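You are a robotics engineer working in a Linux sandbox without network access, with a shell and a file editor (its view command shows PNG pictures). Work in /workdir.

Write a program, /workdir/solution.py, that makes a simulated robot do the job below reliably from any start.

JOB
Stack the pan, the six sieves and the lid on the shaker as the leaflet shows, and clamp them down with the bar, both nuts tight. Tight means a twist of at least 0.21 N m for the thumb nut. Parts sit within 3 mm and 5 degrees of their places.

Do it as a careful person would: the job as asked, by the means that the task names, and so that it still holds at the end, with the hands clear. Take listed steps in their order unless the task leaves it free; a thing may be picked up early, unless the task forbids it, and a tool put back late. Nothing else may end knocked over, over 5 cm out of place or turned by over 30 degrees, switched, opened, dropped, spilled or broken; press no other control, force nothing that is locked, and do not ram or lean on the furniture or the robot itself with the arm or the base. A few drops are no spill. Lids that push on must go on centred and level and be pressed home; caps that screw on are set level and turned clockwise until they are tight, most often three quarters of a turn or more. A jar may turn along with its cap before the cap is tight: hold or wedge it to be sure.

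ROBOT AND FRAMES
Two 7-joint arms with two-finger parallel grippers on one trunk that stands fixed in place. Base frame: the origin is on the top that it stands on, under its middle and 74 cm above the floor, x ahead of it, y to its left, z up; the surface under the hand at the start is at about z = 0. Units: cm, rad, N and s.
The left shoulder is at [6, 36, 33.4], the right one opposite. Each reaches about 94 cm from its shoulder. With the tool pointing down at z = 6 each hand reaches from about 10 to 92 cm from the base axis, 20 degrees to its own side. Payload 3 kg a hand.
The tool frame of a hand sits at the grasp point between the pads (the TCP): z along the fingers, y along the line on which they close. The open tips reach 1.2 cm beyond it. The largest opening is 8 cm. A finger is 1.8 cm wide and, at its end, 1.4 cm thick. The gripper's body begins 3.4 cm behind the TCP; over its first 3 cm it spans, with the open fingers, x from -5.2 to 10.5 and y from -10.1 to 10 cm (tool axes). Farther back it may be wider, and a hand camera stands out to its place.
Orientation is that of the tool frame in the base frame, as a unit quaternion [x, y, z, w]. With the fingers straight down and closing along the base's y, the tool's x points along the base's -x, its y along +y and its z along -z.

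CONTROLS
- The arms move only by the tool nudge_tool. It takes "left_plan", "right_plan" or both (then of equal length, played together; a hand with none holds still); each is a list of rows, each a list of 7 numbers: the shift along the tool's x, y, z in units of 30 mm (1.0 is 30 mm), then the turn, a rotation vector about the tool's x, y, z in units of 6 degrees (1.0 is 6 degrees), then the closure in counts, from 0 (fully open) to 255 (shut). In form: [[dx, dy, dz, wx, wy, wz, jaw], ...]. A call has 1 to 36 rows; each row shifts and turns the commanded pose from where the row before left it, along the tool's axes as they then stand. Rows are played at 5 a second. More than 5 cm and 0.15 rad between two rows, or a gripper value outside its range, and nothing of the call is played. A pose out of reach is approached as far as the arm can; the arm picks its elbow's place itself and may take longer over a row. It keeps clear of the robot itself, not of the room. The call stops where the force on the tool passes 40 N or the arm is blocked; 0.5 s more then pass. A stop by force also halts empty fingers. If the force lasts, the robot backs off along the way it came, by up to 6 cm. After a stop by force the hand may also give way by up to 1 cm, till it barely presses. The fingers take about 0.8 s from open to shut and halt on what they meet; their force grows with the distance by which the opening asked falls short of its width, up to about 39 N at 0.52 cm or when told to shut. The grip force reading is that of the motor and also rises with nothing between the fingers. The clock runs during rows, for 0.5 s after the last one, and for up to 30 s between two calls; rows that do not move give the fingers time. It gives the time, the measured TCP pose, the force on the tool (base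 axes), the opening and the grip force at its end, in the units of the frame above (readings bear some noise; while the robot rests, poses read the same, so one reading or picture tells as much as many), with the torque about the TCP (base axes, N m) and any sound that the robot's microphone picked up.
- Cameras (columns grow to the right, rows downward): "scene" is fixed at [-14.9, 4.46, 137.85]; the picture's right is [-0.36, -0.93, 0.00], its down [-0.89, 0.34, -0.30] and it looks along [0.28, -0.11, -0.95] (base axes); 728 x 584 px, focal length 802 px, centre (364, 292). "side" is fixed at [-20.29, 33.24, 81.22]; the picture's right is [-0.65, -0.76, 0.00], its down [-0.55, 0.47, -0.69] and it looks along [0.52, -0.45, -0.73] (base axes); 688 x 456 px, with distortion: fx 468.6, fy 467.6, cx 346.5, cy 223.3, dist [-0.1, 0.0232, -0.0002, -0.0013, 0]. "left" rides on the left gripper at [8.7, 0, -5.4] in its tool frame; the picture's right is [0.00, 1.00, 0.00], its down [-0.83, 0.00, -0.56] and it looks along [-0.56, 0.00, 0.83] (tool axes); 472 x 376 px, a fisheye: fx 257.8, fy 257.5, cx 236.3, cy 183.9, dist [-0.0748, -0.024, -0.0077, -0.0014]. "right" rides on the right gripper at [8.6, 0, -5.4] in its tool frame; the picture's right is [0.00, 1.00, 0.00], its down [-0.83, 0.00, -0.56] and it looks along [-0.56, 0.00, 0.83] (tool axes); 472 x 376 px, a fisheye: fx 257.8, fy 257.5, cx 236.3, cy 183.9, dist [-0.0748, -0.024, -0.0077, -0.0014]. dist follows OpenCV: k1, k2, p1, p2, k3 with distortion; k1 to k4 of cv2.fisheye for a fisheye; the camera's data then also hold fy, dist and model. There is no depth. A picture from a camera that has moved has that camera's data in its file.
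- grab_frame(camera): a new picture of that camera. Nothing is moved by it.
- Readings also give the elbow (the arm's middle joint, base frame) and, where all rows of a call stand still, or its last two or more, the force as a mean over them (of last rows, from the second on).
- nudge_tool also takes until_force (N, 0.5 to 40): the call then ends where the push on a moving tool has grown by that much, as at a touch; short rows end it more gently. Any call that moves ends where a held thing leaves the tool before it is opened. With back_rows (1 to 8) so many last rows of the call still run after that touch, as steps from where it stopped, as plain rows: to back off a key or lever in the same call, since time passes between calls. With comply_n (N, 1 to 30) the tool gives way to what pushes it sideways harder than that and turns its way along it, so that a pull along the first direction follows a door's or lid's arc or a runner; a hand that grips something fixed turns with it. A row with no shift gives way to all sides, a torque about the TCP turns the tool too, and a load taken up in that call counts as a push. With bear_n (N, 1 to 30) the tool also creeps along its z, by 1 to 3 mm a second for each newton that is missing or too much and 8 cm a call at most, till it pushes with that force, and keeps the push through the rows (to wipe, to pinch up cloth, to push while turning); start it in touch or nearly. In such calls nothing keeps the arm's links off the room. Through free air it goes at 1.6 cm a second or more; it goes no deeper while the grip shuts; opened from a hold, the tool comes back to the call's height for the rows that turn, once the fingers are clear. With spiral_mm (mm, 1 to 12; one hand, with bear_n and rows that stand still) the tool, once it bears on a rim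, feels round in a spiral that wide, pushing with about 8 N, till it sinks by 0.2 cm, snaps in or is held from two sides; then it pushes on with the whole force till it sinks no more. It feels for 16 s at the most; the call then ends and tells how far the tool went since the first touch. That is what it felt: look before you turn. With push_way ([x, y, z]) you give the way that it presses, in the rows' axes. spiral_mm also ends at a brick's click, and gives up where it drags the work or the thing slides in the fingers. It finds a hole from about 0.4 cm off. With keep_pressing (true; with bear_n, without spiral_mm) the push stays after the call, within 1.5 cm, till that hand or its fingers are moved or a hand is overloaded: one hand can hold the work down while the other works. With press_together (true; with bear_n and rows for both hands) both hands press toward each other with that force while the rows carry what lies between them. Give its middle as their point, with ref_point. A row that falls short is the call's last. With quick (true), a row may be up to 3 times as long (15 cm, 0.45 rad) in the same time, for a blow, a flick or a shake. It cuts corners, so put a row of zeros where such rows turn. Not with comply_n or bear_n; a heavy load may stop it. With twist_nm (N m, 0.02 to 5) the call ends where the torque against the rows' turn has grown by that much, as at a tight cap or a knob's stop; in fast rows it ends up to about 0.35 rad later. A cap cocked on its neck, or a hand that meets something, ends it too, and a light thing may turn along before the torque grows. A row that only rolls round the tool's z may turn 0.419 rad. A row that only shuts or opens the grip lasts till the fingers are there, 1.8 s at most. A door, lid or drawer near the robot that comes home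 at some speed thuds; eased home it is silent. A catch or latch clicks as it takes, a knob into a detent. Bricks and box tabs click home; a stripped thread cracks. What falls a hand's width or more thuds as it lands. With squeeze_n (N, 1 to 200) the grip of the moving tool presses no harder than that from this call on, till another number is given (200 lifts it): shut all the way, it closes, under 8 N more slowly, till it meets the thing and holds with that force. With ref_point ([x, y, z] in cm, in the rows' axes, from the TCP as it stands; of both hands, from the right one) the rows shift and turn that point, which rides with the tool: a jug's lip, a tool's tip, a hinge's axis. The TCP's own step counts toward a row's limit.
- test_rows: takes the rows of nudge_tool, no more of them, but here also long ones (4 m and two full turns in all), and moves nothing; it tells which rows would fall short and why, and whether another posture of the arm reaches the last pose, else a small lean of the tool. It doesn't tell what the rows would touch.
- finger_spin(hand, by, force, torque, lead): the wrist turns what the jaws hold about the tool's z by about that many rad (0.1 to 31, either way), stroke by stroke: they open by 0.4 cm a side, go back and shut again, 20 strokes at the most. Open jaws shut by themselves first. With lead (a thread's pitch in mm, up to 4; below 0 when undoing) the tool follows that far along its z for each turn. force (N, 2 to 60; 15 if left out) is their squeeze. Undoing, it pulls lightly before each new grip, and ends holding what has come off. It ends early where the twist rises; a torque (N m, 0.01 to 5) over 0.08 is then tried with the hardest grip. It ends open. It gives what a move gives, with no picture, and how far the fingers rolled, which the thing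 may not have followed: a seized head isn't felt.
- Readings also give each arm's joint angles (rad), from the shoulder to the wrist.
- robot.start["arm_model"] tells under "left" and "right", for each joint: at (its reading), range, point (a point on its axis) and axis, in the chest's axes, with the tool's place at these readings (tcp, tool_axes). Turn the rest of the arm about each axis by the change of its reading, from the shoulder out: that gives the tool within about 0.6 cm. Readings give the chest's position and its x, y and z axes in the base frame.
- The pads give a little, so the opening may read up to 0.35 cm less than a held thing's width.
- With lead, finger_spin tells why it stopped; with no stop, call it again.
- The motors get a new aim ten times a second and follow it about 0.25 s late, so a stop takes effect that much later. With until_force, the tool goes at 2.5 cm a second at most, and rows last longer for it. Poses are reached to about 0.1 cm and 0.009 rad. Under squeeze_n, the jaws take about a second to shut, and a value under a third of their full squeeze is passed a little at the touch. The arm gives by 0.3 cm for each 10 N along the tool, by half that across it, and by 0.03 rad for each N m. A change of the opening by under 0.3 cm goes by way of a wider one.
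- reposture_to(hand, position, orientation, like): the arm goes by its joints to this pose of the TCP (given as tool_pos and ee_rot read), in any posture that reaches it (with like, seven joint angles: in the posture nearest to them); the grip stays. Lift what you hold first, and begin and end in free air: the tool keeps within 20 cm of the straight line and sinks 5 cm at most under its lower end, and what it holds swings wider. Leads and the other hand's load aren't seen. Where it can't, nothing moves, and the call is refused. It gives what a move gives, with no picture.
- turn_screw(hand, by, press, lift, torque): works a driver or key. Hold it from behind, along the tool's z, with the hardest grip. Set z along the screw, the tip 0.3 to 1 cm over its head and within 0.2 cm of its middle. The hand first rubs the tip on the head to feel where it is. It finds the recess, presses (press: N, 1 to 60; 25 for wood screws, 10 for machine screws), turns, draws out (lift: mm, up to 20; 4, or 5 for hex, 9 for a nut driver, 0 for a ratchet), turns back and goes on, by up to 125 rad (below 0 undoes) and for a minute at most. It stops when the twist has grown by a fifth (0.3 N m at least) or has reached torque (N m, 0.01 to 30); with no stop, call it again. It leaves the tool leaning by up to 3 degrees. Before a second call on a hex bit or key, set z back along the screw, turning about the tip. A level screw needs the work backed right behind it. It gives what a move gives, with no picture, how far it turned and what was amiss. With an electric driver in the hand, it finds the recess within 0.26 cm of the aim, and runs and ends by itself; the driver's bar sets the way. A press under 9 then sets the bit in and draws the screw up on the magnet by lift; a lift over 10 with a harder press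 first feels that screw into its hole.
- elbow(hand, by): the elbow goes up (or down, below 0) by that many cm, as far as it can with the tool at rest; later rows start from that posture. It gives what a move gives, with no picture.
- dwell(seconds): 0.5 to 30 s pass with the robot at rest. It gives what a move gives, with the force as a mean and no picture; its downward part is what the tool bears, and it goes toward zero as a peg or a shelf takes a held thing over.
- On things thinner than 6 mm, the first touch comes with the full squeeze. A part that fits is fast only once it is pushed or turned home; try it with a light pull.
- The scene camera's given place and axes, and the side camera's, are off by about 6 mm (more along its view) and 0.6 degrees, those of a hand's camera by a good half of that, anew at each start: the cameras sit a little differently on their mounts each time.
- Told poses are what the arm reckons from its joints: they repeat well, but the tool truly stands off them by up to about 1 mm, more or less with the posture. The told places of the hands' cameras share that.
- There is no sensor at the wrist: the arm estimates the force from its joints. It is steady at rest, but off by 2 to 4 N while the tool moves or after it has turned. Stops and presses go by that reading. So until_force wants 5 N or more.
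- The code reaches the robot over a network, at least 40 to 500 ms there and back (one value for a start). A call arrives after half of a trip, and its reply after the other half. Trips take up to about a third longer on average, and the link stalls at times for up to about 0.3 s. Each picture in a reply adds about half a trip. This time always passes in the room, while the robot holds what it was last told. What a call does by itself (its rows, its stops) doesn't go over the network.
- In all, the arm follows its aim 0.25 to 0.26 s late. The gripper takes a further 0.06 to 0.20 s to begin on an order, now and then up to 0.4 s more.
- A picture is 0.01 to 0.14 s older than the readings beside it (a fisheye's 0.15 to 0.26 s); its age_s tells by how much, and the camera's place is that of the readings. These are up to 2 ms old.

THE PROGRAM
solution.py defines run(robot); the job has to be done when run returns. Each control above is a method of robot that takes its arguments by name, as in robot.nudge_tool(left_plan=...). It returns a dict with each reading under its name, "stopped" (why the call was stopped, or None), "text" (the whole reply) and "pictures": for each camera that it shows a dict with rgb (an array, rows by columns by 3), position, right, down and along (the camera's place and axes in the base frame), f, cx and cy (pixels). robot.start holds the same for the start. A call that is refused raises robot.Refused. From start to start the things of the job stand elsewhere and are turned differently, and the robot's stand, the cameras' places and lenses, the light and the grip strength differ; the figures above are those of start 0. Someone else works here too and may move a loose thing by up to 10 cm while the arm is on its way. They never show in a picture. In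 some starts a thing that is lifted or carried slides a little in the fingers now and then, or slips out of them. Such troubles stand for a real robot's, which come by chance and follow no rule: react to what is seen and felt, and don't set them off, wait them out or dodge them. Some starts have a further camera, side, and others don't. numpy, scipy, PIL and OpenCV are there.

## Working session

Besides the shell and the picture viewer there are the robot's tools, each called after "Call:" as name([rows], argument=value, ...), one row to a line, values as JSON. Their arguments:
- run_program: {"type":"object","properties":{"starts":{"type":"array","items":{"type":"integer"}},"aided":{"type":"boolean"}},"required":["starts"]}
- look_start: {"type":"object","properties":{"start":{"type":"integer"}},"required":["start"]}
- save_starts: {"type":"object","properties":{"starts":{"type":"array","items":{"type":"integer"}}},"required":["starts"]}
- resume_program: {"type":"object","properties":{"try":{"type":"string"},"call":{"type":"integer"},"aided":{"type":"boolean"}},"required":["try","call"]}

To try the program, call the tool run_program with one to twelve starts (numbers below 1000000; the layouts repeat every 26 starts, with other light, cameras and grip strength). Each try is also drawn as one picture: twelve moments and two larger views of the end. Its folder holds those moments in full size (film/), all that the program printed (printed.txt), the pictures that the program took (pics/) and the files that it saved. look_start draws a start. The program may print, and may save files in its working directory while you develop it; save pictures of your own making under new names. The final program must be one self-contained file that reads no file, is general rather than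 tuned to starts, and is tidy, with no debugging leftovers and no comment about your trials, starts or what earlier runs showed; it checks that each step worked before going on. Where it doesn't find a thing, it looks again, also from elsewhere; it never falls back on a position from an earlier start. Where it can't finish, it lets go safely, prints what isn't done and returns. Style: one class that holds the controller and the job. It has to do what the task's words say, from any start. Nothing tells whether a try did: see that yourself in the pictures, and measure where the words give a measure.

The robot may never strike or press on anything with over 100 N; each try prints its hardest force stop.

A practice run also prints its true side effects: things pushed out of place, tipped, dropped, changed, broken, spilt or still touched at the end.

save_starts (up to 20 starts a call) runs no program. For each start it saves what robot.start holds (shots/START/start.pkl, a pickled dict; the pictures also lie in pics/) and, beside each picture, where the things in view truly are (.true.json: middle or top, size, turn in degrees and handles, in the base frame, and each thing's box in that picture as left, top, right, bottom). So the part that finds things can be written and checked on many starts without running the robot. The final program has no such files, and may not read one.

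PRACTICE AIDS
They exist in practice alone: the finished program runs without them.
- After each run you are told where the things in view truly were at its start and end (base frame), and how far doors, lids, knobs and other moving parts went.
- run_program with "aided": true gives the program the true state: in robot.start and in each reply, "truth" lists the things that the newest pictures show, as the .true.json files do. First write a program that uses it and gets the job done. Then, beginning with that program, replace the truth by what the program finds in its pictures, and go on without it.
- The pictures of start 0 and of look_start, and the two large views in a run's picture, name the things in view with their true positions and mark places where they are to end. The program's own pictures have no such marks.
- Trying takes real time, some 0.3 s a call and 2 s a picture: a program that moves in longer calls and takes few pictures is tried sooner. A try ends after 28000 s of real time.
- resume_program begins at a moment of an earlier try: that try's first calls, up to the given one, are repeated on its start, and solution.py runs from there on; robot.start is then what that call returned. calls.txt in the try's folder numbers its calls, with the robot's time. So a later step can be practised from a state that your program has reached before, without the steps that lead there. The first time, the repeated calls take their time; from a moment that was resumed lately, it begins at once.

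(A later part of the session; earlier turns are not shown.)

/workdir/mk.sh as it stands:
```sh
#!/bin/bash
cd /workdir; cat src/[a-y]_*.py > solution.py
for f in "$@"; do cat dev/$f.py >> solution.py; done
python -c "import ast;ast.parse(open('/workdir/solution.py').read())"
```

View /workdir/runs/051_start207/film.png

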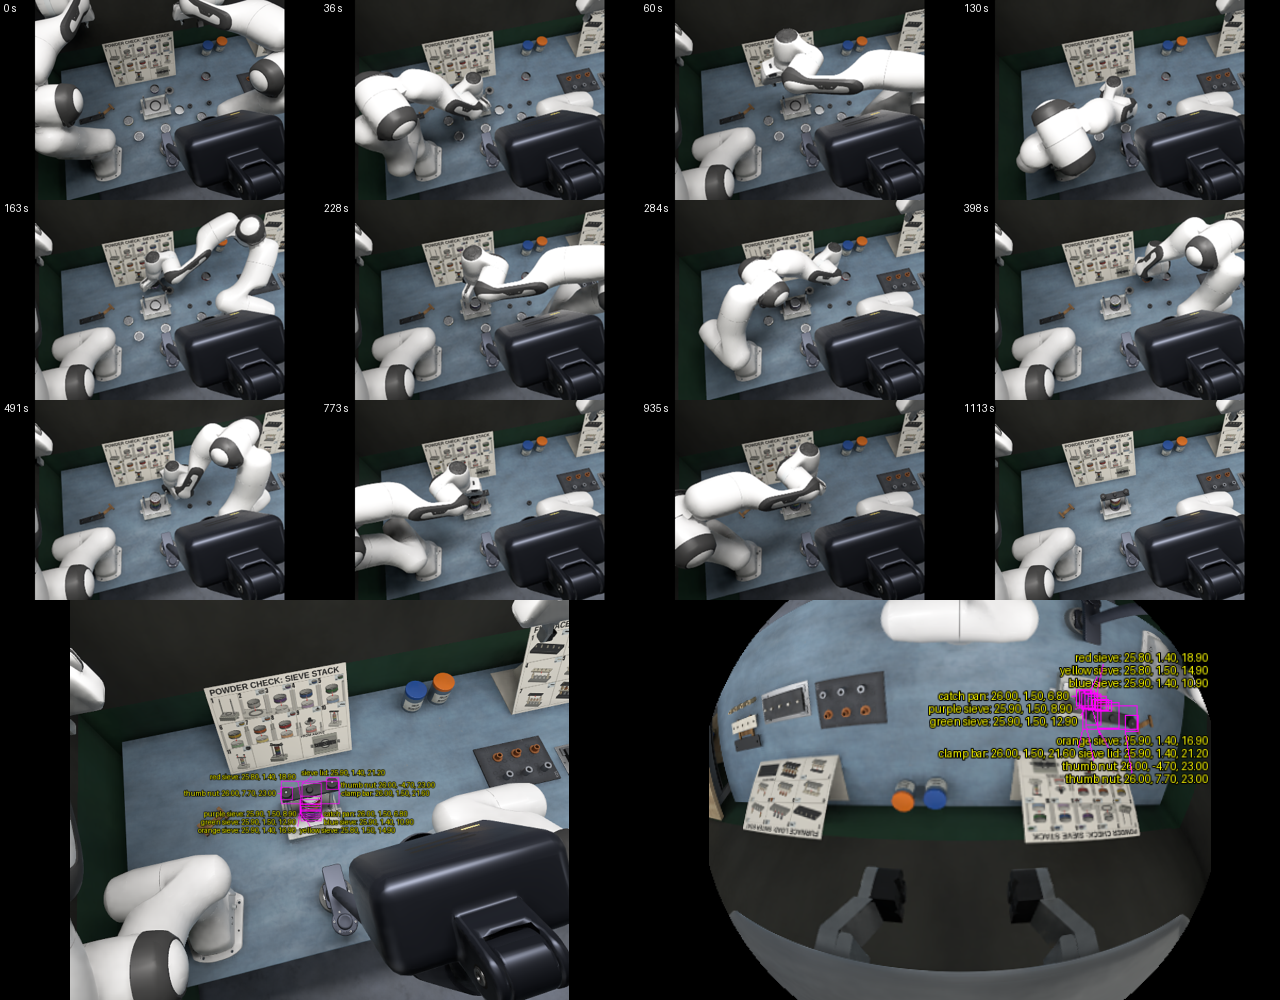

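```bash
cd /workdir; cp solution.py clean_051.py.txt; ./mk.sh w
```

```text
(no output)
```

Call:
run_program(starts=[207,183,185,187,189,191,193,196,198,199,201,202])

```text
start 207: the program ran to its end; ended at 1038 s after 387 calls; force stops 0; side effects: none; picture: runs/052_start207/film.png
truly, at the start (base frame, cm): catch pan middle [21.0, -12.7, 1.4], turned -78.0 degrees; purple sieve middle [39.2, -0.9, 1.3], turned 169.0 degrees; blue sieve middle [10.8, 15.2, 1.3], turned 160.0 degrees; green sieve middle [13.4, -25.1, 1.3], turned -16.0 degrees; yellow sieve middle [21.7, 19.7, 1.3], turned -51.0 degrees; orange sieve middle [11.8, -1.5, 1.3], turned -146.0 degrees; red sieve middle [40.3, -37.0, 1.3], turned 143.0 degrees; sieve lid middle [36.1, -10.3, 1.6], turned 51.0 degrees; clamp bar middle [28.3, 41.7, 1.4], turned -88.0 degrees; thumb nut middle [21.4, -32.9, 0.9], turned -103.0 degrees; thumb nut middle [22.3, -20.2, 0.9], turned -125.0 degrees; iron powder tin middle [60.0, -43.5, 4.5], turned -96.0 degrees; leaflet middle [56.5, 3.3, 13.3], turned -90.0 degrees
truly, at the end (base frame, cm): catch pan middle [26.0, 1.5, 6.8], turned -58.0 degrees; purple sieve middle [26.0, 1.5, 8.9], turned -167.0 degrees; blue sieve middle [26.0, 1.5, 10.9], turned 48.0 degrees; green sieve middle [26.0, 1.5, 12.9], turned -45.0 degrees; yellow sieve middle [26.0, 1.5, 14.9], turned -132.0 degrees; orange sieve middle [26.0, 1.5, 16.9], turned -133.0 degrees; red sieve middle [26.0, 1.4, 18.9], turned -103.0 degrees; sieve lid middle [26.0, 1.4, 21.2], turned 72.0 degrees; clamp bar middle [26.0, 1.5, 21.6], turned -90.0 degrees; thumb nut middle [26.0, -4.7, 23.0], turned -122.0 degrees; thumb nut middle [26.0, 7.7, 23.0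], turned -147.0 degrees
UNSEATED pan 57 (array([-0.12,  0.14,  0.28]), 'tilt', np.float64(0.8), 'match', 0.55)
LIMIT 120
ASIDE green 123
ASIDE orange 190
ASIDE bar 272
NUT True [20, 18] [0.5]
ASIDE nut 346
NUT True [19, 19] [0.5]
The stack is built and clamped.
clock 1038 calls 387 pics 70 cpu 135

start 183: the program ran to its end; ended at 1098 s after 388 calls; force stops 0; side effects: none; picture: runs/052_start183/film.png
truly, at the start (base frame, cm): catch pan middle [51.0, -36.3, 1.4], turned 79.0 degrees; purple sieve middle [45.9, 12.0, 1.3], turned 39.0 degrees; blue sieve middle [13.6, 19.3, 1.3], turned 89.0 degrees; green sieve middle [29.0, -23.2, 1.3], turned -138.0 degrees; yellow sieve middle [27.1, 20.6, 1.3], turned 132.0 degrees; orange sieve middle [43.1, 41.9, 1.3], turned -170.0 degrees; red sieve middle [39.4, -15.3, 1.3], turned 179.0 degrees; sieve lid middle [44.6, 1.4, 1.6], turned -88.0 degrees; clamp bar middle [12.7, 4.2, 0.6], turned -70.0 degrees; thumb nut middle [29.4, -15.2, 0.9], turned -119.0 degrees; thumb nut middle [46.7, -24.3, 0.9], turned -78.0 degrees; leaflet middle [61.9, 1.5, 13.3], turned -90.0 degrees; iron powder tin middle [65.0, -43.5, 4.5], turned -96.0 degrees
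truly, at the end (base frame, cm): catch pan middle [31.0, 1.5, 6.8], turned 178.0 degrees; purple sieve middle [31.0, 1.5, 8.9], turned 123.0 degrees; blue sieve middle [31.1, 1.5, 10.9], turned 0.0 degrees; green sieve middle [31.0, 1.4, 12.9], turned -102.0 degrees; yellow sieve middle [31.0, 1.4, 14.9], turned 141.0 degrees; orange sieve middle [31.0, 1.4, 16.9], turned 91.0 degrees; red sieve middle [31.0, 1.4, 18.9], turned 170.0 degrees; sieve lid middle [31.0, 1.5, 21.2], turned -18.0 degrees; clamp bar middle [31.0, 1.5, 21.5], turned 90.0 degrees; thumb nut middle [31.0, 7.7, 23.0], turned 155.0 degrees; thumb nut middle [31.0, -4.7, 23.0], turned -162.0 degrees
ASIDE blue 91
ASIDE lid 222
ASIDE bar 260
NUT True [20, 20, 13] [0.45]
NUT True [19, 19, 16] [0.45]
The stack is built and clamped.
clock 1098 calls 388 pics 64 cpu 113

start 185: the program ran to its end; ended at 1012 s after 337 calls; force stops 0; side effects: none; picture: runs/052_start185/film.png
truly, at the start (base frame, cm): catch pan middle [28.7, -29.4, 1.4], turned 22.0 degrees; purple sieve middle [17.2, 9.0, 1.3], turned -44.0 degrees; blue sieve middle [27.0, 31.1, 1.3], turned 97.0 degrees; green sieve middle [44.3, -38.2, 1.3], turned 101.0 degrees; yellow sieve middle [44.6, 9.3, 1.3], turned -92.0 degrees; orange sieve middle [27.8, 21.1, 1.3], turned 76.0 degrees; red sieve middle [45.1, -16.9, 1.3], turned 66.0 degrees; sieve lid middle [17.5, -22.1, 1.6], turned 105.0 degrees; clamp bar middle [41.8, 35.7, 0.6], turned 151.0 degrees; thumb nut middle [18.7, -8.8, 0.9], turned -78.0 degrees; thumb nut middle [43.4, -4.7, 0.9], turned -52.0 degrees; leaflet middle [61.5, -11.2, 13.3], turned -87.0 degrees; bar rest middle [43.0, 20.0, 0.7], turned -90.0 degrees
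truly, at the end (base frame, cm): catch pan middle [30.9, -3.5, 6.8], turned -104.0 degrees; purple sieve middle [30.9, -3.6, 8.9], turned 10.0 degrees; blue sieve middle [31.0, -3.5, 10.9], turned 78.0 degrees; green sieve middle [31.0, -3.6, 12.9], turned 155.0 degrees; yellow sieve middle [31.0, -3.6, 14.9], turned -84.0 degrees; orange sieve middle [31.0, -3.6, 16.9], turned 85.0 degrees; red sieve middle [31.0, -3.6, 18.9], turned 120.0 degrees; sieve lid middle [31.0, -3.6, 21.1], turned 141.0 degrees; clamp bar middle [30.9, -3.5, 21.5], turned 90.0 degrees; thumb nut middle [31.0, 2.7, 23.0], turned -91.0 degrees; thumb nut middle [31.0, -9.7, 23.0], turned -154.0 degrees
NOTAKE blue 92; ASIDE nut 254
NUT True [20, 20, 12] [0.5]
NUT True [19, 19, 5] [0.5]
The stack is built and clamped.
clock 1012 calls 337 pics 62 cpu 107

start 187: the program ran to its end; ended at 1164 s after 379 calls; force stops 0; side effects: none; picture: runs/052_start187/film.png
truly, at the start (base frame, cm): catch pan middle [25.3, -27.3, 1.4], turned 83.0 degrees; purple sieve middle [32.4, 14.3, 1.3], turned 77.0 degrees; blue sieve middle [30.0, 24.7, 1.3], turned -3.0 degrees; green sieve middle [44.6, -11.6, 1.3], turned 64.0 degrees; yellow sieve middle [42.3, 29.0, 1.3], turned -31.0 degrees; orange sieve middle [17.2, 18.2, 1.3], turned 91.0 degrees; red sieve middle [11.8, 1.3, 1.3], turned 36.0 degrees; sieve lid middle [42.7, -39.0, 1.6], turned -23.0 degrees; clamp bar middle [46.5, 6.2, 1.8], turned -88.0 degrees; thumb nut middle [40.2, 1.6, 0.9], turned -112.0 degrees; thumb nut middle [46.1, -23.3, 0.9], turned 136.0 degrees; leaflet middle [61.7, -0.9, 13.3], turned -91.0 degrees; iron powder tin middle [65.0, -48.5, 4.5], turned -96.0 degrees; bar rest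 middle [44.8, 12.5, 0.7], turned -98.0 degrees
truly, at the end (base frame, cm): catch pan middle [31.0, -3.6, 6.8], turned 91.0 degrees; purple sieve middle [31.1, -3.5, 8.9], turned 83.0 degrees; blue sieve middle [31.0, -3.5, 10.9], turned 63.0 degrees; green sieve middle [31.0, -3.5, 12.9], turned 55.0 degrees; yellow sieve middle [31.0, -3.5, 14.9], turned -25.0 degrees; orange sieve middle [31.0, -3.6, 16.9], turned 51.0 degrees; red sieve middle [31.0, -3.6, 18.9], turned -145.0 degrees; sieve lid middle [31.0, -3.5, 21.1], turned 90.0 degrees; clamp bar middle [31.0, -3.6, 21.5], turned -90.0 degrees; thumb nut middle [31.0, -9.7, 23.0], turned -111.0 degrees; thumb nut middle [31.0, 2.7, 23.0], turned 68.0 degrees
ASIDE red 189
ASIDE bar 251
NUT True [16, 17, 8] [0.5]
ASIDE nut 330
NUT True [17, 17, 6] [0.5]
The stack is built and clamped.
clock 1163 calls 379 pics 66 cpu 120

start 189: the program ran to its end; ended at 1149 s after 397 calls; force stops 0; side effects: none; picture: runs/052_start189/film.png
truly, at the start (base frame, cm): catch pan middle [17.3, -26.7, 1.4], turned -8.0 degrees; purple sieve middle [3.9, 16.9, 1.3], turned 28.0 degrees; blue sieve middle [45.6, 20.6, 1.3], turned 163.0 degrees; green sieve middle [15.4, 0.7, 1.3], turned 30.0 degrees; yellow sieve middle [29.3, 23.6, 1.3], turned 23.0 degrees; orange sieve middle [17.2, 12.5, 1.3], turned 7.0 degrees; red sieve middle [23.3, -10.7, 1.3], turned 53.0 degrees; sieve lid middle [49.9, -21.1, 1.6], turned 88.0 degrees; clamp bar middle [45.5, 36.0, 1.8], turned 81.0 degrees; thumb nut middle [36.4, -8.7, 0.9], turned 19.0 degrees; thumb nut middle [39.8, -16.6, 0.9], turned 70.0 degrees; leaflet middle [61.9, 6.5, 13.3], turned -90.0 degrees; iron powder tin middle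 [65.0, -38.5, 4.5], turned -96.0 degrees; bar rest middle [43.0, 30.7, 0.7], turned -91.0 degrees
truly, at the end (base frame, cm): catch pan middle [31.1, 6.5, 6.8], turned 48.0 degrees; purple sieve middle [31.0, 6.5, 8.9], turned 124.0 degrees; blue sieve middle [31.0, 6.5, 10.9], turned 139.0 degrees; green sieve middle [31.1, 6.5, 12.9], turned 54.0 degrees; yellow sieve middle [31.0, 6.5, 14.9], turned 30.0 degrees; orange sieve middle [31.0, 6.5, 16.9], turned 64.0 degrees; red sieve middle [31.0, 6.5, 18.9], turned 69.0 degrees; sieve lid middle [31.0, 6.5, 21.2], turned 20.0 degrees; clamp bar middle [30.9, 6.4, 21.5], turned -90.0 degrees; thumb nut middle [31.0, 0.3, 23.0], turned 14.0 degrees; thumb nut middle [31.0, 12.7, 23.0], turned 35.0 degrees
ASIDE pan 51
NOTAKE purple 90; ASIDE purple 100
ASIDE red 233
FELT 307 3 True [-0.11 -0.    0.91]
NUT True [20, 20, 12] [0.45]
NUT True [19, 19] [0.5]
The stack is built and clamped.
clock 1149 calls 397 pics 67 cpu 123

start 191: the program ran to its end; ended at 1175 s after 426 calls; force stops 0; side effects: none; picture: runs/052_start191/film.png
truly, at the start (base frame, cm): catch pan middle [53.9, -30.9, 1.4], turned -73.0 degrees; purple sieve middle [13.4, 8.7, 1.3], turned -52.0 degrees; blue sieve middle [24.0, 35.0, 1.3], turned -169.0 degrees; green sieve middle [43.8, -17.3, 1.3], turned -38.0 degrees; yellow sieve middle [16.2, 21.1, 1.3], turned -54.0 degrees; orange sieve middle [33.2, 17.3, 1.3], turned -35.0 degrees; red sieve middle [35.0, -27.3, 1.3], turned -129.0 degrees; sieve lid middle [43.2, -3.9, 1.6], turned 89.0 degrees; clamp bar middle [44.2, 28.0, 0.6], turned -9.0 degrees; thumb nut middle [15.3, -6.1, 0.9], turned -83.0 degrees; thumb nut middle [32.6, -18.8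, 0.9], turned -51.0 degrees; leaflet middle [60.5, -0.7, 13.3], turned -92.0 degrees
truly, at the end (base frame, cm): catch pan middle [31.0, -3.4, 6.8], turned -65.0 degrees; purple sieve middle [30.9, -3.5, 8.9], turned -113.0 degrees; blue sieve middle [30.9, -3.4, 10.9], turned -145.0 degrees; green sieve middle [30.8, -3.5, 12.9], turned 0.0 degrees; yellow sieve middle [30.8, -3.5, 14.9], turned -110.0 degrees; orange sieve middle [30.8, -3.5, 16.9], turned -11.0 degrees; red sieve middle [30.8, -3.6, 18.9], turned -30.0 degrees; sieve lid middle [30.9, -3.5, 21.2], turned -173.0 degrees; clamp bar middle [31.0, -3.5, 21.6], turned 89.0 degrees; thumb nut middle [31.0, -9.7, 23.0], turned -65.0 degrees; thumb nut middle [31.0, 2.7, 23.0], turned -98.0 degrees
NOTAKE purple 69; NOTAKE purple 74; ASIDE blue 119
NOTAKE yellow 176; ASIDE yellow 194
ASIDE lid 275
NOTAKE bar 310; ASIDE bar 320
NUT True [17, 17, 3] [0.5]
NUT True [18, 18, 4] [0.5]
The stack is built and clamped.
clock 1175 calls 426 pics 84 cpu 165

start 193: the program ran to its end; ended at 1023 s after 386 calls; force stops 0; side effects: none; picture: runs/052_start193/film.png
truly, at the start (base frame, cm): catch pan middle [28.3, -18.4, 1.4], turned -5.0 degrees; purple sieve middle [29.6, 24.6, 1.3], turned -148.0 degrees; blue sieve middle [19.4, 23.7, 1.3], turned 35.0 degrees; green sieve middle [45.4, -12.4, 1.3], turned -116.0 degrees; yellow sieve middle [45.1, 4.6, 1.3], turned -69.0 degrees; orange sieve middle [15.1, -15.9, 1.3], turned 110.0 degrees; red sieve middle [17.8, -7.5, 1.3], turned -178.0 degrees; sieve lid middle [45.5, -23.3, 1.6], turned 139.0 degrees; clamp bar middle [31.1, 11.9, 0.6], turned 163.0 degrees; thumb nut middle [34.6, -26.4, 0.9], turned 24.0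 degrees; thumb nut middle [6.5, -17.7, 0.9], turned -164.0 degrees; iron powder tin middle [65.0, -48.5, 4.5], turned -96.0 degrees; leaflet middle [62.2, -4.7, 13.3], turned -90.0 degrees
truly, at the end (base frame, cm): catch pan middle [31.1, -3.5, 6.8], turned 27.0 degrees; purple sieve middle [31.1, -3.5, 8.9], turned -138.0 degrees; blue sieve middle [31.1, -3.6, 10.9], turned -15.0 degrees; green sieve middle [31.2, -3.6, 12.9], turned 148.0 degrees; yellow sieve middle [31.2, -3.5, 14.9], turned -179.0 degrees; orange sieve middle [31.2, -3.5, 16.9], turned 104.0 degrees; red sieve middle [31.2, -3.5, 18.9], turned 57.0 degrees; sieve lid middle [31.2, -3.5, 21.2], turned -166.0 degrees; clamp bar middle [31.1, -3.4, 21.5], turned -90.0 degrees; thumb nut middle [31.0, 2.7, 23.0], turned 20.0 degrees; thumb nut middle [31.0, -9.7, 23.0], turned 173.0 degrees
NOTAKE pan 54; NOTAKE pan 57; SLID purple 100 [-0.01 -0.    0.51] [ 0. -0. -0.]
ASIDE bar 250
ASIDE nut 293
NUT True [20, 18] [0.5]
SLID nut 352 [0.02 0.   0.31] [ 0. -0.  0.]
FELT 364 4 True [-0.09  0.07 -0.04]
NUT True [17, 17, 4] [0.5]
The stack is built and clamped.
clock 1023 calls 386 pics 67 cpu 122

start 196: the program ran to its end; ended at 1010 s after 406 calls; force stops 0; side effects: none; picture: runs/052_start196/film.png
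truly, at the start (base frame, cm): catch pan middle [12.7, -21.6, 1.4], turned -123.0 degrees; purple sieve middle [15.6, 26.9, 1.3], turned -165.0 degrees; blue sieve middle [25.3, 34.0, 1.3], turned -69.0 degrees; green sieve middle [11.6, -3.8, 1.3], turned 10.0 degrees; yellow sieve middle [12.1, 9.9, 1.3], turned -94.0 degrees; orange sieve middle [42.1, 14.4, 1.3], turned -130.0 degrees; red sieve middle [40.5, -5.6, 1.3], turned 96.0 degrees; sieve lid middle [31.4, -13.0, 1.6], turned -138.0 degrees; clamp bar middle [34.5, 44.2, 0.6], turned 164.0 degrees; thumb nut middle [50.4, -13.1, 0.9], turned 127.0 degrees; thumb nut middle [55.9, -11.6, 0.9], turned 96.0 degrees; leaflet middle [59.8, 15.4, 13.3], turned -87.0 degrees; iron powder tin middle [65.0, -38.5, 4.5], turned -96.0 degrees; bar rest middle [43.0, 30.0, 0.7], turned -90.0 degrees
truly, at the end (base frame, cm): catch pan middle [31.0, 6.4, 6.8], turned -67.0 degrees; purple sieve middle [31.0, 6.4, 8.9], turned -79.0 degrees; blue sieve middle [31.0, 6.4, 10.9], turned -60.0 degrees; green sieve middle [30.9, 6.5, 12.9], turned 44.0 degrees; yellow sieve middle [30.9, 6.5, 14.9], turned 110.0 degrees; orange sieve middle [30.9, 6.4, 16.9], turned -169.0 degrees; red sieve middle [30.9, 6.5, 18.9], turned 60.0 degrees; sieve lid middle [30.9, 6.5, 21.2], turned -173.0 degrees; clamp bar middle [30.9, 6.4, 21.5], turned 90.0 degrees; thumb nut middle [31.0, 12.7, 23.0], turned 90.0 degrees; thumb nut middle [31.0, 0.3, 23.0], turned 23.0 degrees
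ASIDE pan 51
FELT 84 4 True [-0.09  0.14  0.05]
ASIDE purple 104
ASIDE green 168
NUT True [20, 18] [0.5]
ASIDE nut 355
FELT 384 3 True [-0.03  0.04 -0.03]
NUT True [20, 20, 2] [0.5]
The stack is built and clamped.
clock 1009 calls 406 pics 69 cpu 123

start 198: the program ran to its end; ended at 1136 s after 412 calls; force stops 0; side effects: none; picture: runs/052_start198/film.png
truly, at the start (base frame, cm): catch pan middle [15.0, 6.2, 1.4], turned -128.0 degrees; purple sieve middle [29.5, 23.6, 1.3], turned -91.0 degrees; blue sieve middle [13.3, 15.8, 1.3], turned -74.0 degrees; green sieve middle [16.0, -11.0, 1.3], turned 62.0 degrees; yellow sieve middle [44.7, 15.4, 1.3], turned 28.0 degrees; orange sieve middle [18.3, 27.5, 1.3], turned 75.0 degrees; red sieve middle [43.4, -8.8, 1.3], turned 35.0 degrees; sieve lid middle [43.7, -24.7, 1.6], turned 3.0 degrees; clamp bar middle [27.3, 44.3, 0.6], turned 154.0 degrees; thumb nut middle [23.2, -11.5, 0.9], turned 86.0 degrees; thumb nut middle [33.1, -18.1, 0.9], turned 146.0 degrees; leaflet middle [61.1, 11.8, 13.3], turned -88.0 degrees; bar rest middle [43.0, 30.0, 0.7], turned -90.0 degrees
truly, at the end (base frame, cm): catch pan middle [31.0, 6.6, 6.8], turned 121.0 degrees; purple sieve middle [30.9, 6.6, 8.9], turned 153.0 degrees; blue sieve middle [31.0, 6.6, 10.9], turned -70.0 degrees; green sieve middle [31.0, 6.5, 12.9], turned 8.0 degrees; yellow sieve middle [31.0, 6.4, 14.9], turned -11.0 degrees; orange sieve middle [31.0, 6.5, 16.9], turned 48.0 degrees; red sieve middle [31.0, 6.5, 18.9], turned -4.0 degrees; sieve lid middle [31.0, 6.5, 21.2], turned 23.0 degrees; clamp bar middle [31.0, 6.5, 21.5], turned 90.0 degrees; thumb nut middle [31.0, 0.3, 23.0], turned 66.0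 degrees; thumb nut middle [31.0, 12.7, 23.0], turned 139.0 degrees
ASIDE purple 70
NOTAKE blue 114; NOTAKE blue 121; DROP 132 nudge [17.36, 12.26, 9.08]
The sieve slipped out of the right hand.
NOTAKE blue 133; FALLEN ok sieve [17.  12.7  1.3] tilt 0 0.6 pic 33
ASIDE orange 224
DROP 286 nudge [43.7, -24.87, 12.32]
The lid slipped out of the left hand.
NOTAKE lid 286; FALLEN ok lid [ 42.9 -24.9   1.6] tilt 0 0.66 pic 62
NUT True [20, 20, 4] [0.5]
NUT True [19, 18] [0.5]
The stack is built and clamped.
clock 1135 calls 412 pics 78 cpu 165

start 199: the program ran to its end; ended at 1161 s after 407 calls; force stops 0; side effects: none; picture: runs/052_start199/film.png
truly, at the start (base frame, cm): catch pan middle [36.9, -33.2, 1.4], turned 106.0 degrees; purple sieve middle [34.9, 12.5, 1.3], turned 34.0 degrees; blue sieve middle [16.9, 24.2, 1.3], turned 37.0 degrees; green sieve middle [17.3, -23.1, 1.3], turned 15.0 degrees; yellow sieve middle [35.5, 32.8, 1.3], turned -126.0 degrees; orange sieve middle [14.0, 9.2, 1.3], turned -7.0 degrees; red sieve middle [44.2, -11.6, 1.3], turned -98.0 degrees; sieve lid middle [15.5, -6.9, 1.6], turned -111.0 degrees; clamp bar middle [51.9, 27.2, 0.6], turned 7.0 degrees; thumb nut middle [33.4, -14.2, 0.9], turned -112.0 degrees; thumb nut middle [50.1, -30.8, 0.9], turned -120.0 degrees; leaflet middle [59.2, -4.6, 13.3], turned -91.0 degrees; bar rest middle [42.9, 19.2, 0.7], turned -94.0 degrees
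truly, at the end (base frame, cm): catch pan middle [31.0, -3.5, 6.8], turned 175.0 degrees; purple sieve middle [31.0, -3.5, 8.9], turned 27.0 degrees; blue sieve middle [31.0, -3.5, 10.9], turned 43.0 degrees; green sieve middle [31.0, -3.5, 12.9], turned 54.0 degrees; yellow sieve middle [31.0, -3.4, 14.9], turned 179.0 degrees; orange sieve middle [30.9, -3.4, 16.9], turned -43.0 degrees; red sieve middle [31.0, -3.4, 18.9], turned -64.0 degrees; sieve lid middle [31.0, -3.5, 21.2], turned -26.0 degrees; clamp bar middle [31.0, -3.6, 21.5], turned -90.0 degrees; thumb nut middle [31.0, -9.7, 23.0], turned -166.0 degrees; thumb nut middle [31.0, 2.7, 23.0], turned -55.0 degrees
ASIDE blue 95
DROP 96 repos [32.28, 17.52, 25.22]
SOUND 96 ['heard: thud', 'stopped (right hand): the held thing left the tool; the commanded pose is now the measured one']
The sieve slipped out of the right hand.
NOREACH set_aside 96
FALLEN ok sieve [25.5 11.9  1.4] tilt 1 0.61 pic 27
ASIDE green 143
DROP 254 nudge [15.52, -7.02, 11.75]
The lid slipped out of the left hand.
NOTAKE lid 254; FALLEN ok lid [15.7 -6.4  1.6] tilt 0 0.66 pic 56
SLID bar 300 [0.23 0.   0.47] [ 0.  9. -0.]
NUT True [16, 17, 6] [0.5]
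ASIDE nut 358
NUT True [17, 17, 10] [0.5]
The stack is built and clamped.
clock 1160 calls 407 pics 75 cpu 154

start 201: the program ran to its end; ended at 867 s after 385 calls; force stops 2, the hardest at 52 N; side effects: none; picture: runs/052_start201/film.png
truly, at the start (base frame, cm): catch pan middle [22.4, -31.2, 1.4], turned 19.0 degrees; purple sieve middle [43.6, 0.8, 1.3], turned 155.0 degrees; blue sieve middle [20.9, 22.3, 1.3], turned 132.0 degrees; green sieve middle [14.8, -21.2, 1.3], turned -45.0 degrees; yellow sieve middle [28.7, 45.9, 1.3], turned 124.0 degrees; orange sieve middle [30.9, 30.9, 1.3], turned -116.0 degrees; red sieve middle [31.9, -13.8, 1.3], turned -11.0 degrees; sieve lid middle [18.5, 4.6, 1.6], turned 103.0 degrees; clamp bar middle [55.0, 36.3, 0.6], turned -21.0 degrees; thumb nut middle [10.7, -3.0, 0.9], turned -169.0 degrees; thumb nut middle [44.6, -16.2, 0.9], turned 114.0 degrees; leaflet middle [60.2, 3.6, 13.3], turned -88.0 degrees; bar rest middle [43.0, 30.0, 0.7], turned -90.0 degrees
truly, at the end (base frame, cm): catch pan middle [31.0, 6.5, 6.8], turned 92.0 degrees; purple sieve middle [30.9, 6.5, 8.9], turned 178.0 degrees; blue sieve middle [31.0, 6.5, 10.9], turned 21.0 degrees; green sieve middle [30.9, 6.5, 12.9], turned -4.0 degrees; yellow sieve middle [30.9, 6.6, 14.9], turned -95.0 degrees; orange sieve middle [30.9, 6.6, 16.9], turned -73.0 degrees; red sieve middle [31.0, 6.5, 18.9], turned -17.0 degrees; sieve lid middle [31.0, 6.5, 21.2], turned -175.0 degrees; clamp bar middle [31.1, 6.5, 21.6], turned -90.0 degrees; thumb nut middle [10.7, -3.0, 0.9], turned -169.0 degrees; thumb nut middle [31.0, 12.7, 23.1], turned 177.0 degrees
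ASIDE pan 50
SLID pan 71 [0.08 0.   0.52] [ 0. -0.  0.]
FELT 92 7 True [-0.21  0.21  0.17]
SLID purple 116 [-0.07  0.    0.51] [-0.  0.  0.]
FELT 128 4 False [0.03 0.06 0.34]
ASIDE green 166
DROP 273 nudge [18.51, 4.65, 9.8]
The lid slipped out of the right hand.
NOTAKE lid 274; FALLEN ok lid [19.   5.6  1.7] tilt 0 0.67 pic 53
STOP stopped in row 11 (left hand): the force on the tool passed its limit at 49 N (the reading 355 nudge [27.73, 14.41, 22.67]
STOP stopped in row 5 (left hand): the force on the tool passed its limit at 52 N (the readings 356 nudge [26.76, 13.66, 22.67]
NUT False [20, 17, 0, 0, 0, 0] []
Stopped: the nut does not sit right on the shaker. Not done: nut, nut.
clock 867 calls 385 pics 65 cpu 126

start 202: the program ran to its end; ended at 1500 s after 508 calls; force stops 0; side effects: none; picture: runs/052_start202/film.png
truly, at the start (base frame, cm): catch pan middle [29.2, -34.0, 1.4], turned 120.0 degrees; purple sieve middle [24.7, 38.2, 1.3], turned -124.0 degrees; blue sieve middle [44.5, 12.3, 1.3], turned 77.0 degrees; green sieve middle [16.6, 3.3, 1.3], turned 164.0 degrees; yellow sieve middle [27.8, 26.3, 1.3], turned -180.0 degrees; orange sieve middle [16.0, 16.1, 1.3], turned 148.0 degrees; red sieve middle [25.9, -15.5, 1.3], turned -65.0 degrees; sieve lid middle [35.3, -9.5, 1.6], turned -68.0 degrees; clamp bar middle [40.1, 28.9, 2.0], turned -54.0 degrees; thumb nut middle [45.8, -9.1, 0.9], turned 39.0 degrees; thumb nut middle [39.4, -18.3, 0.9], turned -122.0 degrees; leaflet middle [61.9, 1.6, 13.3], turned -89.0 degrees; iron powder tin middle [65.0, -38.5, 4.5], turned -96.0 degrees; bar rest middle [40.1, 28.9, 0.7], turned -54.0 degrees; bronze powder tin middle [66.0, -49.0, 4.5], turned -81.0 degrees
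truly, at the end (base frame, cm): catch pan middle [31.0, 6.6, 6.8], turned 171.0 degrees; purple sieve middle [30.9, 6.6, 8.9], turned -113.0 degrees; blue sieve middle [30.9, 6.7, 10.9], turned 141.0 degrees; green sieve middle [30.9, 6.6, 12.9], turned 140.0 degrees; yellow sieve middle [30.9, 6.6, 14.9], turned -165.0 degrees; orange sieve middle [30.9, 6.6, 16.9], turned 154.0 degrees; red sieve middle [31.0, 6.6, 18.9], turned -14.0 degrees; sieve lid middle [30.9, 6.5, 21.2], turned -89.0 degrees; clamp bar middle [31.0, 6.5, 21.5], turned -90.0 degrees; thumb nut middle [31.0, 12.7, 23.0], turned 69.0 degrees; thumb nut middle [31.0, 0.3, 23.0], turned -84.0 degrees
DROP 75 nudge [27.7, 35.62, 7.74]
The sieve slipped out of the right hand.
NOTAKE purple 76; FALLEN ok sieve [26.3 36.9  1.3] tilt 1 0.64 pic 23
ASIDE blue 120
SLID bar 271 [-0.04  0.    0.49] [-0. -2.  0.]
FELT 304 4 False [-0.26  0.09  1.31]
SOUND 305 ['head pan, tilt: [0.136, 1.141]', 'heard: thud', 'fingers rolled: 1.571', 'strokes: 2', 'stopped: the grip shut on nothing']
NUT False [2, 0, 0, 0, 0, 0] []
FALLEN WRONG nut [36.1 13.8  3.8] tilt 89 0.37 pic 66
FALLEN WRONG nut [38.4  6.7  6.8] tilt 78 0.34 pic 69
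FALLEN WRONG nut [31.1  9.5  4. ] tilt 41 0.42 pic 72
FALLEN WRONG nut [38.3  3.4  2.7] tilt 89 0.35 pic 75
FALLEN WRONG nut [34.4 31.4  1.3] tilt 37 0.46 pic 79
ASIDE nut 379
FALLEN WRONG upturned nut [ 41.9 -20.6   0.9] tilt 1 0.72 pic 84
ASIDE nut 413
FALLEN ok nut [ 41.1 -21.4   1. ] tilt 4 0.69 pic 89
NUT True [17, 17, 5] [0.5]
NUT True [17, 18, 6] [0.5]
The stack is built and clamped.
clock 1499 calls 508 pics 97 cpu 271
```

```bash
cd /workdir; cp clean_051.py.txt solution.py; cd runs; awk '/^33[0-9] /{f=1} f' 052_start201/moves.txt | cut -c1-420
```

```text
330 nudge l [30.93, 8.51, 29.44] w 4.37 F [0.9, 1.2, -1.2] t617 dt1.0  
331 PIC 60 left inspect_seat
INSPECT bar 0.31 (array([ 0.06, -0.09,  0.01]), 'tilt', np.float64(0.4), 'match', 0.71) 
332 nudge l [30.91, 8.56, 31.02] w 4.37 F [-0.9, 0.7, -1.1] t618 dt1.3  
FIND nut nut[ 44.6 -16.1] {} 0
333 repos l [44.61, -16.09, 29.63] w 4.37 F [1.2, 0.1, -2.6] t621 dt3.2 dq0.01  
REACH fetch ('left', array([ 44.61, -16.05,   1.6 ]), 'lean', 0, True, array([ 0.,  0., 28.]), np.float64(2.7)) cpu 0.3
334 nudge l [44.6, -16.06, 29.62] w 4.16 F [1.5, -0.2, -2.4] t623 dt1.4  
335 PIC 61 left take
   note + [] - []
336 nudge l [44.79, -16.19, 8.61] w 4.16 F [-0.1, -1.4, -2.0] t627 dt4.0  
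337 PIC 62 left examine
   note + [] - []
EXAMINE True nut[ 44.7 -16.1] [ 44.67 -16.07   0.  ] 
338 nudge l [44.65, -16.14, 5.14] w 4.16 F [-0.5, -2.2, -1.9] t630 dt3.0  
339 nudge l [44.66, -16.07, 1.58] w 4.16 F [0.1, 0.2, 1.4] t632 dt2.1  
340 nudge l [44.66, -16.06, 1.57] w 2.91 F [0.6, -0.1, 0.9] t633 dt1.5  
341 nudge l [44.67, -16.1, 8.56] w 2.91 F [0.0, 0.6, -1.4] t635 dt1.6  
342 nudge l [44.55, -16.08, 29.61] w 2.91 F [0.7, 0.2, -1.5] t637 dt2.0  
TAKE nut True
343 repos l [31.01, 12.72, 31.03] w 2.91 F [-0.6, -0.4, 0.3] t640 dt2.6 dq0.00  
REACH seat ('left', array([31.01, 12.7 , 24.47]), 'lean', None, None, array([0.  , 0.  , 6.53]), np.float64(1.9)) cpu 0.1
344 nudge l [31.04, 12.69, 31.04] w 2.91 F [-0.5, -0.2, -0.3] t641 dt1.0  
345 PIC 63 left seat
LOAD match 0.64 slid [0. 0. 0.] [0. 0. 0.] 
AIM nut [31.02 12.7  22.9 ] [0. 0. 0.]
346 nudge l [30.96, 12.69, 26.3] w 2.91 F [-0.6, 0.7, -0.4] t642 dt1.6  
347 nudge l [30.96, 12.7, 26.29] w 2.91 F [-0.1, 0.8, -0.7] t643 dt0.9  
348 nudge l [30.98, 12.73, 24.49] w 2.91 F [0.5, 0.5, 1.6] t646 dt3.4 stopped in row 14 (left hand): the force on the tool changed by as much as was asked; the  
TOUCH True [-0.03  0.03  0.02]
349 finge l [30.96, 12.78, 23.91] w 4.48 F [0.5, 2.2, 2.3] t715 dt68.6  ['fingers rolled: 20.001', 'strokes: 7']
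350 nudge l [30.96, 12.78, 23.91] w 4.2 F [0.6, 2.2, 2.2] t717 dt1.5  
351 nudge l [30.97, 12.81, 23.9] w 4.2 F [0.5, 3.1, 3.3] t721 dt4.1  
352 nudge l [30.98, 12.82, 23.93] w 4.2 F [0.4, 0.5, -0.9] t725 dt4.7  
353 finge l [28.92, 14.78, 22.63] w 0.0 F [0.5, 3.8, 2.1] t808 dt82.6 the grip shut on nothing ['fingers rolled: 17.453', 'strokes: 6', 'stopped: the grip shut on nothing']
354 nudge l [28.91, 14.77, 22.62] w 4.16 F [0.8, 2.9, 2.2] t810 dt1.5  
355 nudge l [27.73, 14.41, 22.67] w 4.16 F [-2.8, 1.8, 2.6] t813 dt3.1 stopped in row 11 (left hand): the force on the tool passed its limit at 49 N (the reading 
!! STOP stopped in row 11 (left hand): the force on the tool passed its limit at 49 N (the reading 355 nudge [27.73, 14.41, 22.67]
356 nudge l [26.76, 13.66, 22.67] w 4.1 F [-2.0, 5.8, 5.7] t815 dt2.0 stopped in row 5 (left hand): the force on the tool passed its limit at 52 N (the readings 
!! STOP stopped in row 5 (left hand): the force on the tool passed its limit at 52 N (the readings 356 nudge [26.76, 13.66, 22.67]
357 finge l [26.71, 13.65, 22.72] w 0.0 F [2.0, 3.3, 3.2] t819 dt4.6 the jaws are shut, and hold nothing ['fingers rolled: 0.0', 'strokes: 0', 'stopped: the jaws are shut, and hold nothing']
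358 nudge l [26.67, 13.67, 22.7] w 4.16 F [-0.2, 4.0, 3.1] t820 dt1.3  
359 nudge l [26.67, 13.67, 22.7] w 4.16 F [-0.5, 4.0, 3.1] t822 dt1.0  
360 nudge l [26.69, 13.67, 22.69] w 4.14 F [-1.0, 3.8, 3.5] t822 dt0.8  
361 finge l [26.7, 13.66, 22.68] w 0.0 F [1.9, 3.8, 3.1] t827 dt4.7 the jaws are shut, and hold nothing ['fingers rolled: 0.0', 'strokes: 0', 'stopped: the jaws are shut, and hold nothing']
362 nudge l [26.65, 13.68, 22.67] w 4.2 F [-0.2, 4.6, 3.6] t828 dt1.3  
363 nudge l [26.65, 13.68, 22.67] w 4.22 F [-0.1, 4.5, 3.7] t829 dt0.9  
364 nudge l [26.65, 13.68, 22.67] w 4.22 F [-0.2, 4.5, 3.4] t830 dt0.9  
365 finge l [26.7, 13.67, 22.69] w 0.0 F [2.0, 3.6, 3.3] t835 dt4.6 the jaws are shut, and hold nothing ['fingers rolled: 0.0', 'strokes: 0', 'stopped: the jaws are shut, and hold nothing']
366 nudge l [26.66, 13.69, 22.67] w 4.2 F [0.4, 3.9, 3.4] t836 dt1.3  
367 nudge l [26.67, 13.69, 22.67] w 4.2 F [0.4, 4.1, 3.5] t837 dt1.0  
368 nudge l [26.65, 13.67, 22.69] w 4.2 F [0.0, 3.7, 3.4] t838 dt0.9  
369 finge l [26.66, 13.66, 22.68] w 0.0 F [1.3, 3.1, 2.9] t843 dt5.0 the jaws are shut, and hold nothing ['fingers rolled: 0.0', 'strokes: 0', 'stopped: the jaws are shut, and hold nothing']
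370 nudge l [26.64, 13.67, 22.67] w 4.22 F [0.2, 3.8, 3.0] t844 dt1.3  
371 nudge l [26.64, 13.67, 22.67] w 4.22 F [0.1, 4.1, 3.1] t845 dt0.9  
372 nudge l [26.64, 13.67, 22.67] w 4.22 F [0.4, 3.8, 2.9] t846 dt0.9  
!! NUT False [20, 17, 0, 0, 0, 0] []
373 nudge l [26.64, 13.67, 22.67] w 4.22 F [0.3, 3.8, 3.0] t847 dt0.9  
374 nudge l [26.64, 13.7, 31.07] w 4.24 F [1.6, 1.1, 2.3] t849 dt1.9  
375 nudge l [31.01, 12.74, 31.03] w 4.24 F [-0.6, -0.1, -0.6] t854 dt4.9  
376 PIC 64 left inspect_seat
INSPECT nut 1.85 (array([-0.64,  0.09,  0.03]), 'tilt', np.float64(1.1), 'match', 0.52) 
377 nudge l [30.42, 12.81, 28.12] w 4.24 F [-0.3, -0.3, 1.8] t855 dt1.3  
378 nudge l [30.46, 12.79, 24.55] w 4.24 F [1.3, 0.7, -0.8] t857 dt2.4  
379 nudge l [30.46, 12.72, 24.58] w 2.89 F [4.3, -4.0, -1.1] t859 dt1.5  
380 nudge l [30.46, 12.72, 24.58] w 2.89 F [-0.4, 0.1, 0.8] t860 dt1.4 stopped in row 3 (left hand): the force on the tool changed by as much as was asked; the c 
381 nudge l [30.46, 12.84, 24.57] w 4.2 F [0.2, -0.4, 0.3] t861 dt1.1  
382 nudge l [30.39, 12.86, 31.03] w 4.2 F [0.6, -0.8, -2.2] t862 dt1.1  
383 nudge l [30.96, 12.74, 30.98] w 4.2 F [-0.8, -0.5, -1.5] t863 dt0.9  
384 repos l [33.97, 22.03, 54.9] w 4.2 F [0.4, -1.2, -1.6] t865 dt1.9 dq0.00  
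385 repos l [19.68, 36.01, 73.32] w 4.2 F [0.8, -0.7, -0.7] t867 dt1.8 dq0.00  
!! clock 867 calls 385 pics 65 cpu 126
```

```bash
cd /workdir/runs; awk '/^28[0-9] /{f=1} /^335 /{f=0} f' 052_start202/moves.txt | cut -c1-360
```

```text
280 repos r [39.37, -18.22, 29.57] w 4.36 F [2.1, 4.9, -1.2] t589 dt2.2 dq0.01  ['head pan, tilt: [0.136, 1.141]']
REACH fetch ('right', array([ 39.35, -18.23,   1.6 ]), 'lean', 0, True, array([ 0.,  0., 28.]), np.float64(2.2)) cpu 0.3
281 nudge r [39.39, -18.21, 29.57] w 4.16 F [3.4, 3.8, 0.6] t590 dt1.6  ['head pan, tilt: [0.136, 1.141]']
282 PIC 58 right take
   note + [] - []
283 nudge r [39.3, -18.2, 8.61] w 4.16 F [0.8, 2.0, -1.2] t595 dt4.6  ['head pan, tilt: [0.136, 1.141]']
284 PIC 59 right examine
   note + [] - []
EXAMINE True nut[ 39.4 -18.2] [ 39.37 -18.19   0.  ] 
285 nudge r [39.35, -18.17, 5.03] w 4.16 F [1.9, 2.8, -1.6] t598 dt3.6  ['head pan, tilt: [0.136, 1.141]']
286 nudge r [39.38, -18.16, 1.55] w 4.16 F [-2.3, 0.6, 1.8] t601 dt2.3  ['head pan, tilt: [0.136, 1.141]']
287 nudge r [39.38, -18.16, 1.55] w 2.87 F [-1.8, 2.5, 3.1] t602 dt1.2  ['head pan, tilt: [0.136, 1.141]']
288 nudge r [39.39, -18.17, 8.56] w 2.87 F [-1.3, -0.1, 3.1] t604 dt1.7  ['head pan, tilt: [0.136, 1.141]']
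289 nudge r [39.31, -18.23, 29.59] w 2.84 F [-1.9, -0.9, 1.7] t606 dt2.0  ['head pan, tilt: [0.136, 1.141]']
TAKE nut True
290 repos r [30.98, 12.78, 30.91] w 2.84 F [-1.6, 0.5, 0.8] t608 dt2.3 dq0.09  ['head pan, tilt: [0.136, 1.141]']
REACH seat ('right', array([30.98, 12.76, 24.45]), 'lean', None, None, array([0.  , 0.  , 6.55]), np.float64(1.6)) cpu 0.1
291 nudge r [31.01, 12.78, 30.92] w 2.84 F [-2.0, 1.0, 1.6] t609 dt1.1  ['head pan, tilt: [0.136, 1.141]']
292 PIC 60 right seat
LOAD match 0.31 slid [0. 0. 0.] [0. 0. 0.] 
AIM nut [30.97 12.74 22.9 ] [0. 0. 0.]
293 nudge r [31.02, 12.76, 26.23] w 2.84 F [0.6, 1.2, 1.2] t611 dt1.9  ['head pan, tilt: [0.136, 1.141]']
294 nudge r [31.02, 12.75, 26.25] w 2.84 F [1.3, 0.0, 0.9] t612 dt1.0  ['head pan, tilt: [0.136, 1.141]']
295 nudge r [31.11, 12.74, 24.69] w 2.84 F [1.7, -0.5, -2.0] t615 dt3.3 stopped in row 12 (right hand): the force on the tool changed by as much as was asked; the ['head pan, tilt: [0.136, 1.141]']
296 nudge r [31.04, 12.76, 25.25] w 2.84 F [2.6, -1.1, -1.8] t616 dt1.1  ['head pan, tilt: [0.136, 1.141]']
297 nudge r [31.04, 12.77, 25.32] w 2.84 F [0.5, 0.3, -0.4] t617 dt1.0  ['head pan, tilt: [0.136, 1.141]']
298 nudge r [31.1, 12.74, 24.73] w 2.84 F [-0.8, -2.5, -0.6] t620 dt2.2 stopped in row 6 (right hand): the force on the tool changed by as much as was asked; the  ['head pan, tilt: [0.136, 1.141]']
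299 nudge r [31.13, 12.81, 25.3] w 2.84 F [-4.1, -2.3, -1.6] t621 dt1.1  ['head pan, tilt: [0.136, 1.141]']
300 nudge r [31.02, 12.77, 25.32] w 2.84 F [6.9, -2.7, -2.9] t622 dt1.2  ['head pan, tilt: [0.136, 1.141]']
301 nudge r [31.03, 12.78, 25.23] w 2.84 F [0.6, 0.1, 0.9] t624 dt1.9 stopped in row 5 (right hand): the force on the tool changed by as much as was asked; the  ['head pan, tilt: [0.136, 1.141]']
302 nudge r [30.47, 12.85, 25.78] w 2.84 F [-1.8, -0.3, 1.5] t625 dt1.3  ['head pan, tilt: [0.136, 1.141]']
303 nudge r [30.72, 12.84, 25.76] w 2.84 F [-3.7, -1.2, 2.3] t626 dt1.1  ['head pan, tilt: [0.136, 1.141]']
304 nudge r [30.72, 12.85, 25.76] w 2.84 F [0.1, -0.1, 0.7] t628 dt1.6 stopped in row 4 (right hand): the force on the tool changed by as much as was asked; the  ['head pan, tilt: [0.136, 1.141]']
TOUCH False [-0.26  0.09  1.31]
!! FELT 304 4 False [-0.26  0.09  1.31]
305 finge r [30.77, 12.89, 25.46] w 0.0 F [-0.5, -2.1, -0.1] t650 dt22.1 the grip shut on nothing ['head pan, tilt: [0.136, 1.141]', 'heard: thud', 'fingers rolled: 1.571', 'strokes: 2', 'stopped: the grip shut on nothing']
!! SOUND 305 ['head pan, tilt: [0.136, 1.141]', 'heard: thud', 'fingers rolled: 1.571', 'strokes: 2', 'stopped: the grip shut on nothing']
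306 nudge r [30.77, 12.89, 25.45] w 4.22 F [-0.5, -2.0, 0.0] t651 dt1.5  ['head pan, tilt: [0.136, 1.141]']
307 nudge r [30.78, 12.88, 25.51] w 4.22 F [2.3, -0.7, 1.4] t654 dt2.3  ['head pan, tilt: [0.136, 1.141]']
308 nudge r [30.76, 12.87, 25.49] w 4.22 F [1.2, 0.8, -3.1] t656 dt2.2  ['head pan, tilt: [0.136, 1.141]']
309 finge r [30.76, 12.86, 25.45] w 0.0 F [1.9, 1.1, -2.2] t660 dt4.0 the jaws are shut, and hold nothing ['head pan, tilt: [0.136, 1.141]', 'fingers rolled: 0.0', 'strokes: 0', 'stopped: the jaws are shut, and hold nothing']
310 nudge r [30.76, 12.86, 25.45] w 4.19 F [2.5, 1.2, -1.6] t661 dt1.4  ['head pan, tilt: [0.136, 1.141]']
311 nudge r [30.76, 12.86, 25.45] w 4.19 F [2.6, 0.7, -1.3] t662 dt1.1  ['head pan, tilt: [0.136, 1.141]']
312 nudge r [30.76, 12.86, 25.44] w 4.19 F [0.5, 2.2, -1.9] t664 dt1.1  ['head pan, tilt: [0.136, 1.141]']
313 finge r [30.75, 12.86, 25.46] w 0.0 F [0.6, 1.5, -1.2] t667 dt3.9 the jaws are shut, and hold nothing ['head pan, tilt: [0.136, 1.141]', 'fingers rolled: 0.0', 'strokes: 0', 'stopped: the jaws are shut, and hold nothing']
314 nudge r [30.75, 12.86, 25.45] w 4.26 F [0.9, 1.6, -1.5] t669 dt1.4  ['head pan, tilt: [0.136, 1.141]']
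315 nudge r [30.75, 12.85, 25.45] w 4.26 F [1.3, 1.0, -1.2] t670 dt1.1  ['head pan, tilt: [0.136, 1.141]']
316 nudge r [30.75, 12.86, 25.45] w 4.26 F [1.8, 1.3, -0.4] t671 dt1.1  ['head pan, tilt: [0.136, 1.141]']
317 finge r [30.77, 12.84, 25.47] w 0.0 F [1.3, 1.0, -0.7] t675 dt3.8 the jaws are shut, and hold nothing ['head pan, tilt: [0.136, 1.141]', 'fingers rolled: 0.0', 'strokes: 0', 'stopped: the jaws are shut, and hold nothing']
318 nudge r [30.77, 12.84, 25.46] w 4.26 F [1.7, 0.7, -1.0] t676 dt1.5  ['head pan, tilt: [0.136, 1.141]']
319 nudge r [30.77, 12.84, 25.46] w 4.26 F [2.0, 0.9, -0.7] t677 dt1.1  ['head pan, tilt: [0.136, 1.141]']
320 nudge r [30.77, 12.84, 25.46] w 4.26 F [2.0, -0.2, -2.3] t678 dt1.1  ['head pan, tilt: [0.136, 1.141]']
321 finge r [30.76, 12.84, 25.44] w 0.0 F [1.6, 0.2, -1.3] t682 dt3.9 the jaws are shut, and hold nothing ['head pan, tilt: [0.136, 1.141]', 'fingers rolled: 0.0', 'strokes: 0', 'stopped: the jaws are shut, and hold nothing']
322 nudge r [30.76, 12.84, 25.44] w 4.19 F [1.0, 0.5, -1.8] t684 dt1.6  ['head pan, tilt: [0.136, 1.141]']
323 nudge r [30.76, 12.84, 25.44] w 4.19 F [1.4, 0.3, -2.1] t685 dt1.1  ['head pan, tilt: [0.136, 1.141]']
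324 nudge r [30.76, 12.84, 25.44] w 4.19 F [1.7, 1.2, -1.7] t686 dt1.1  ['head pan, tilt: [0.136, 1.141]']
325 finge r [30.77, 12.85, 25.46] w 0.0 F [3.5, 1.8, -1.3] t690 dt3.9 the jaws are shut, and hold nothing ['head pan, tilt: [0.136, 1.141]', 'fingers rolled: 0.0', 'strokes: 0', 'stopped: the jaws are shut, and hold nothing']
326 nudge r [30.77, 12.85, 25.46] w 4.16 F [3.3, 1.4, -1.0] t692 dt1.4  ['head pan, tilt: [0.136, 1.141]']
327 nudge r [30.77, 12.85, 25.46] w 4.16 F [3.6, 0.9, -0.7] t693 dt1.1  ['head pan, tilt: [0.136, 1.141]']
328 nudge r [30.77, 12.85, 25.45] w 4.16 F [2.2, 1.0, -0.9] t694 dt1.1  ['head pan, tilt: [0.136, 1.141]']
!! NUT False [2, 0, 0, 0, 0, 0] []
329 nudge r [30.77, 12.85, 25.45] w 4.16 F [1.5, 1.9, -0.7] t695 dt1.1  ['head pan, tilt: [0.136, 1.141]']
330 nudge r [30.75, 12.87, 31.01] w 4.16 F [1.2, 0.5, -1.3] t696 dt1.6  ['head pan, tilt: [0.136, 1.141]']
331 nudge r [30.98, 12.81, 30.97] w 4.16 F [-0.2, 3.2, 0.6] t698 dt1.1  ['head pan, tilt: [0.136, 1.141]']
332 PIC 61 right inspect_seat
INSPECT nut inf None 
333 nudge r [30.97, 12.81, 30.98] w 4.16 F [0.3, 3.3, 0.8] t699 dt1.8  ['head pan, tilt: [0.136, 1.141]']
334 repos r [19.72, -36.02, 73.32] w 4.16 F [4.8, 3.1, -0.6] t702 dt2.8 dq0.00  ['head pan, tilt: [0.136, 1.141]']
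```

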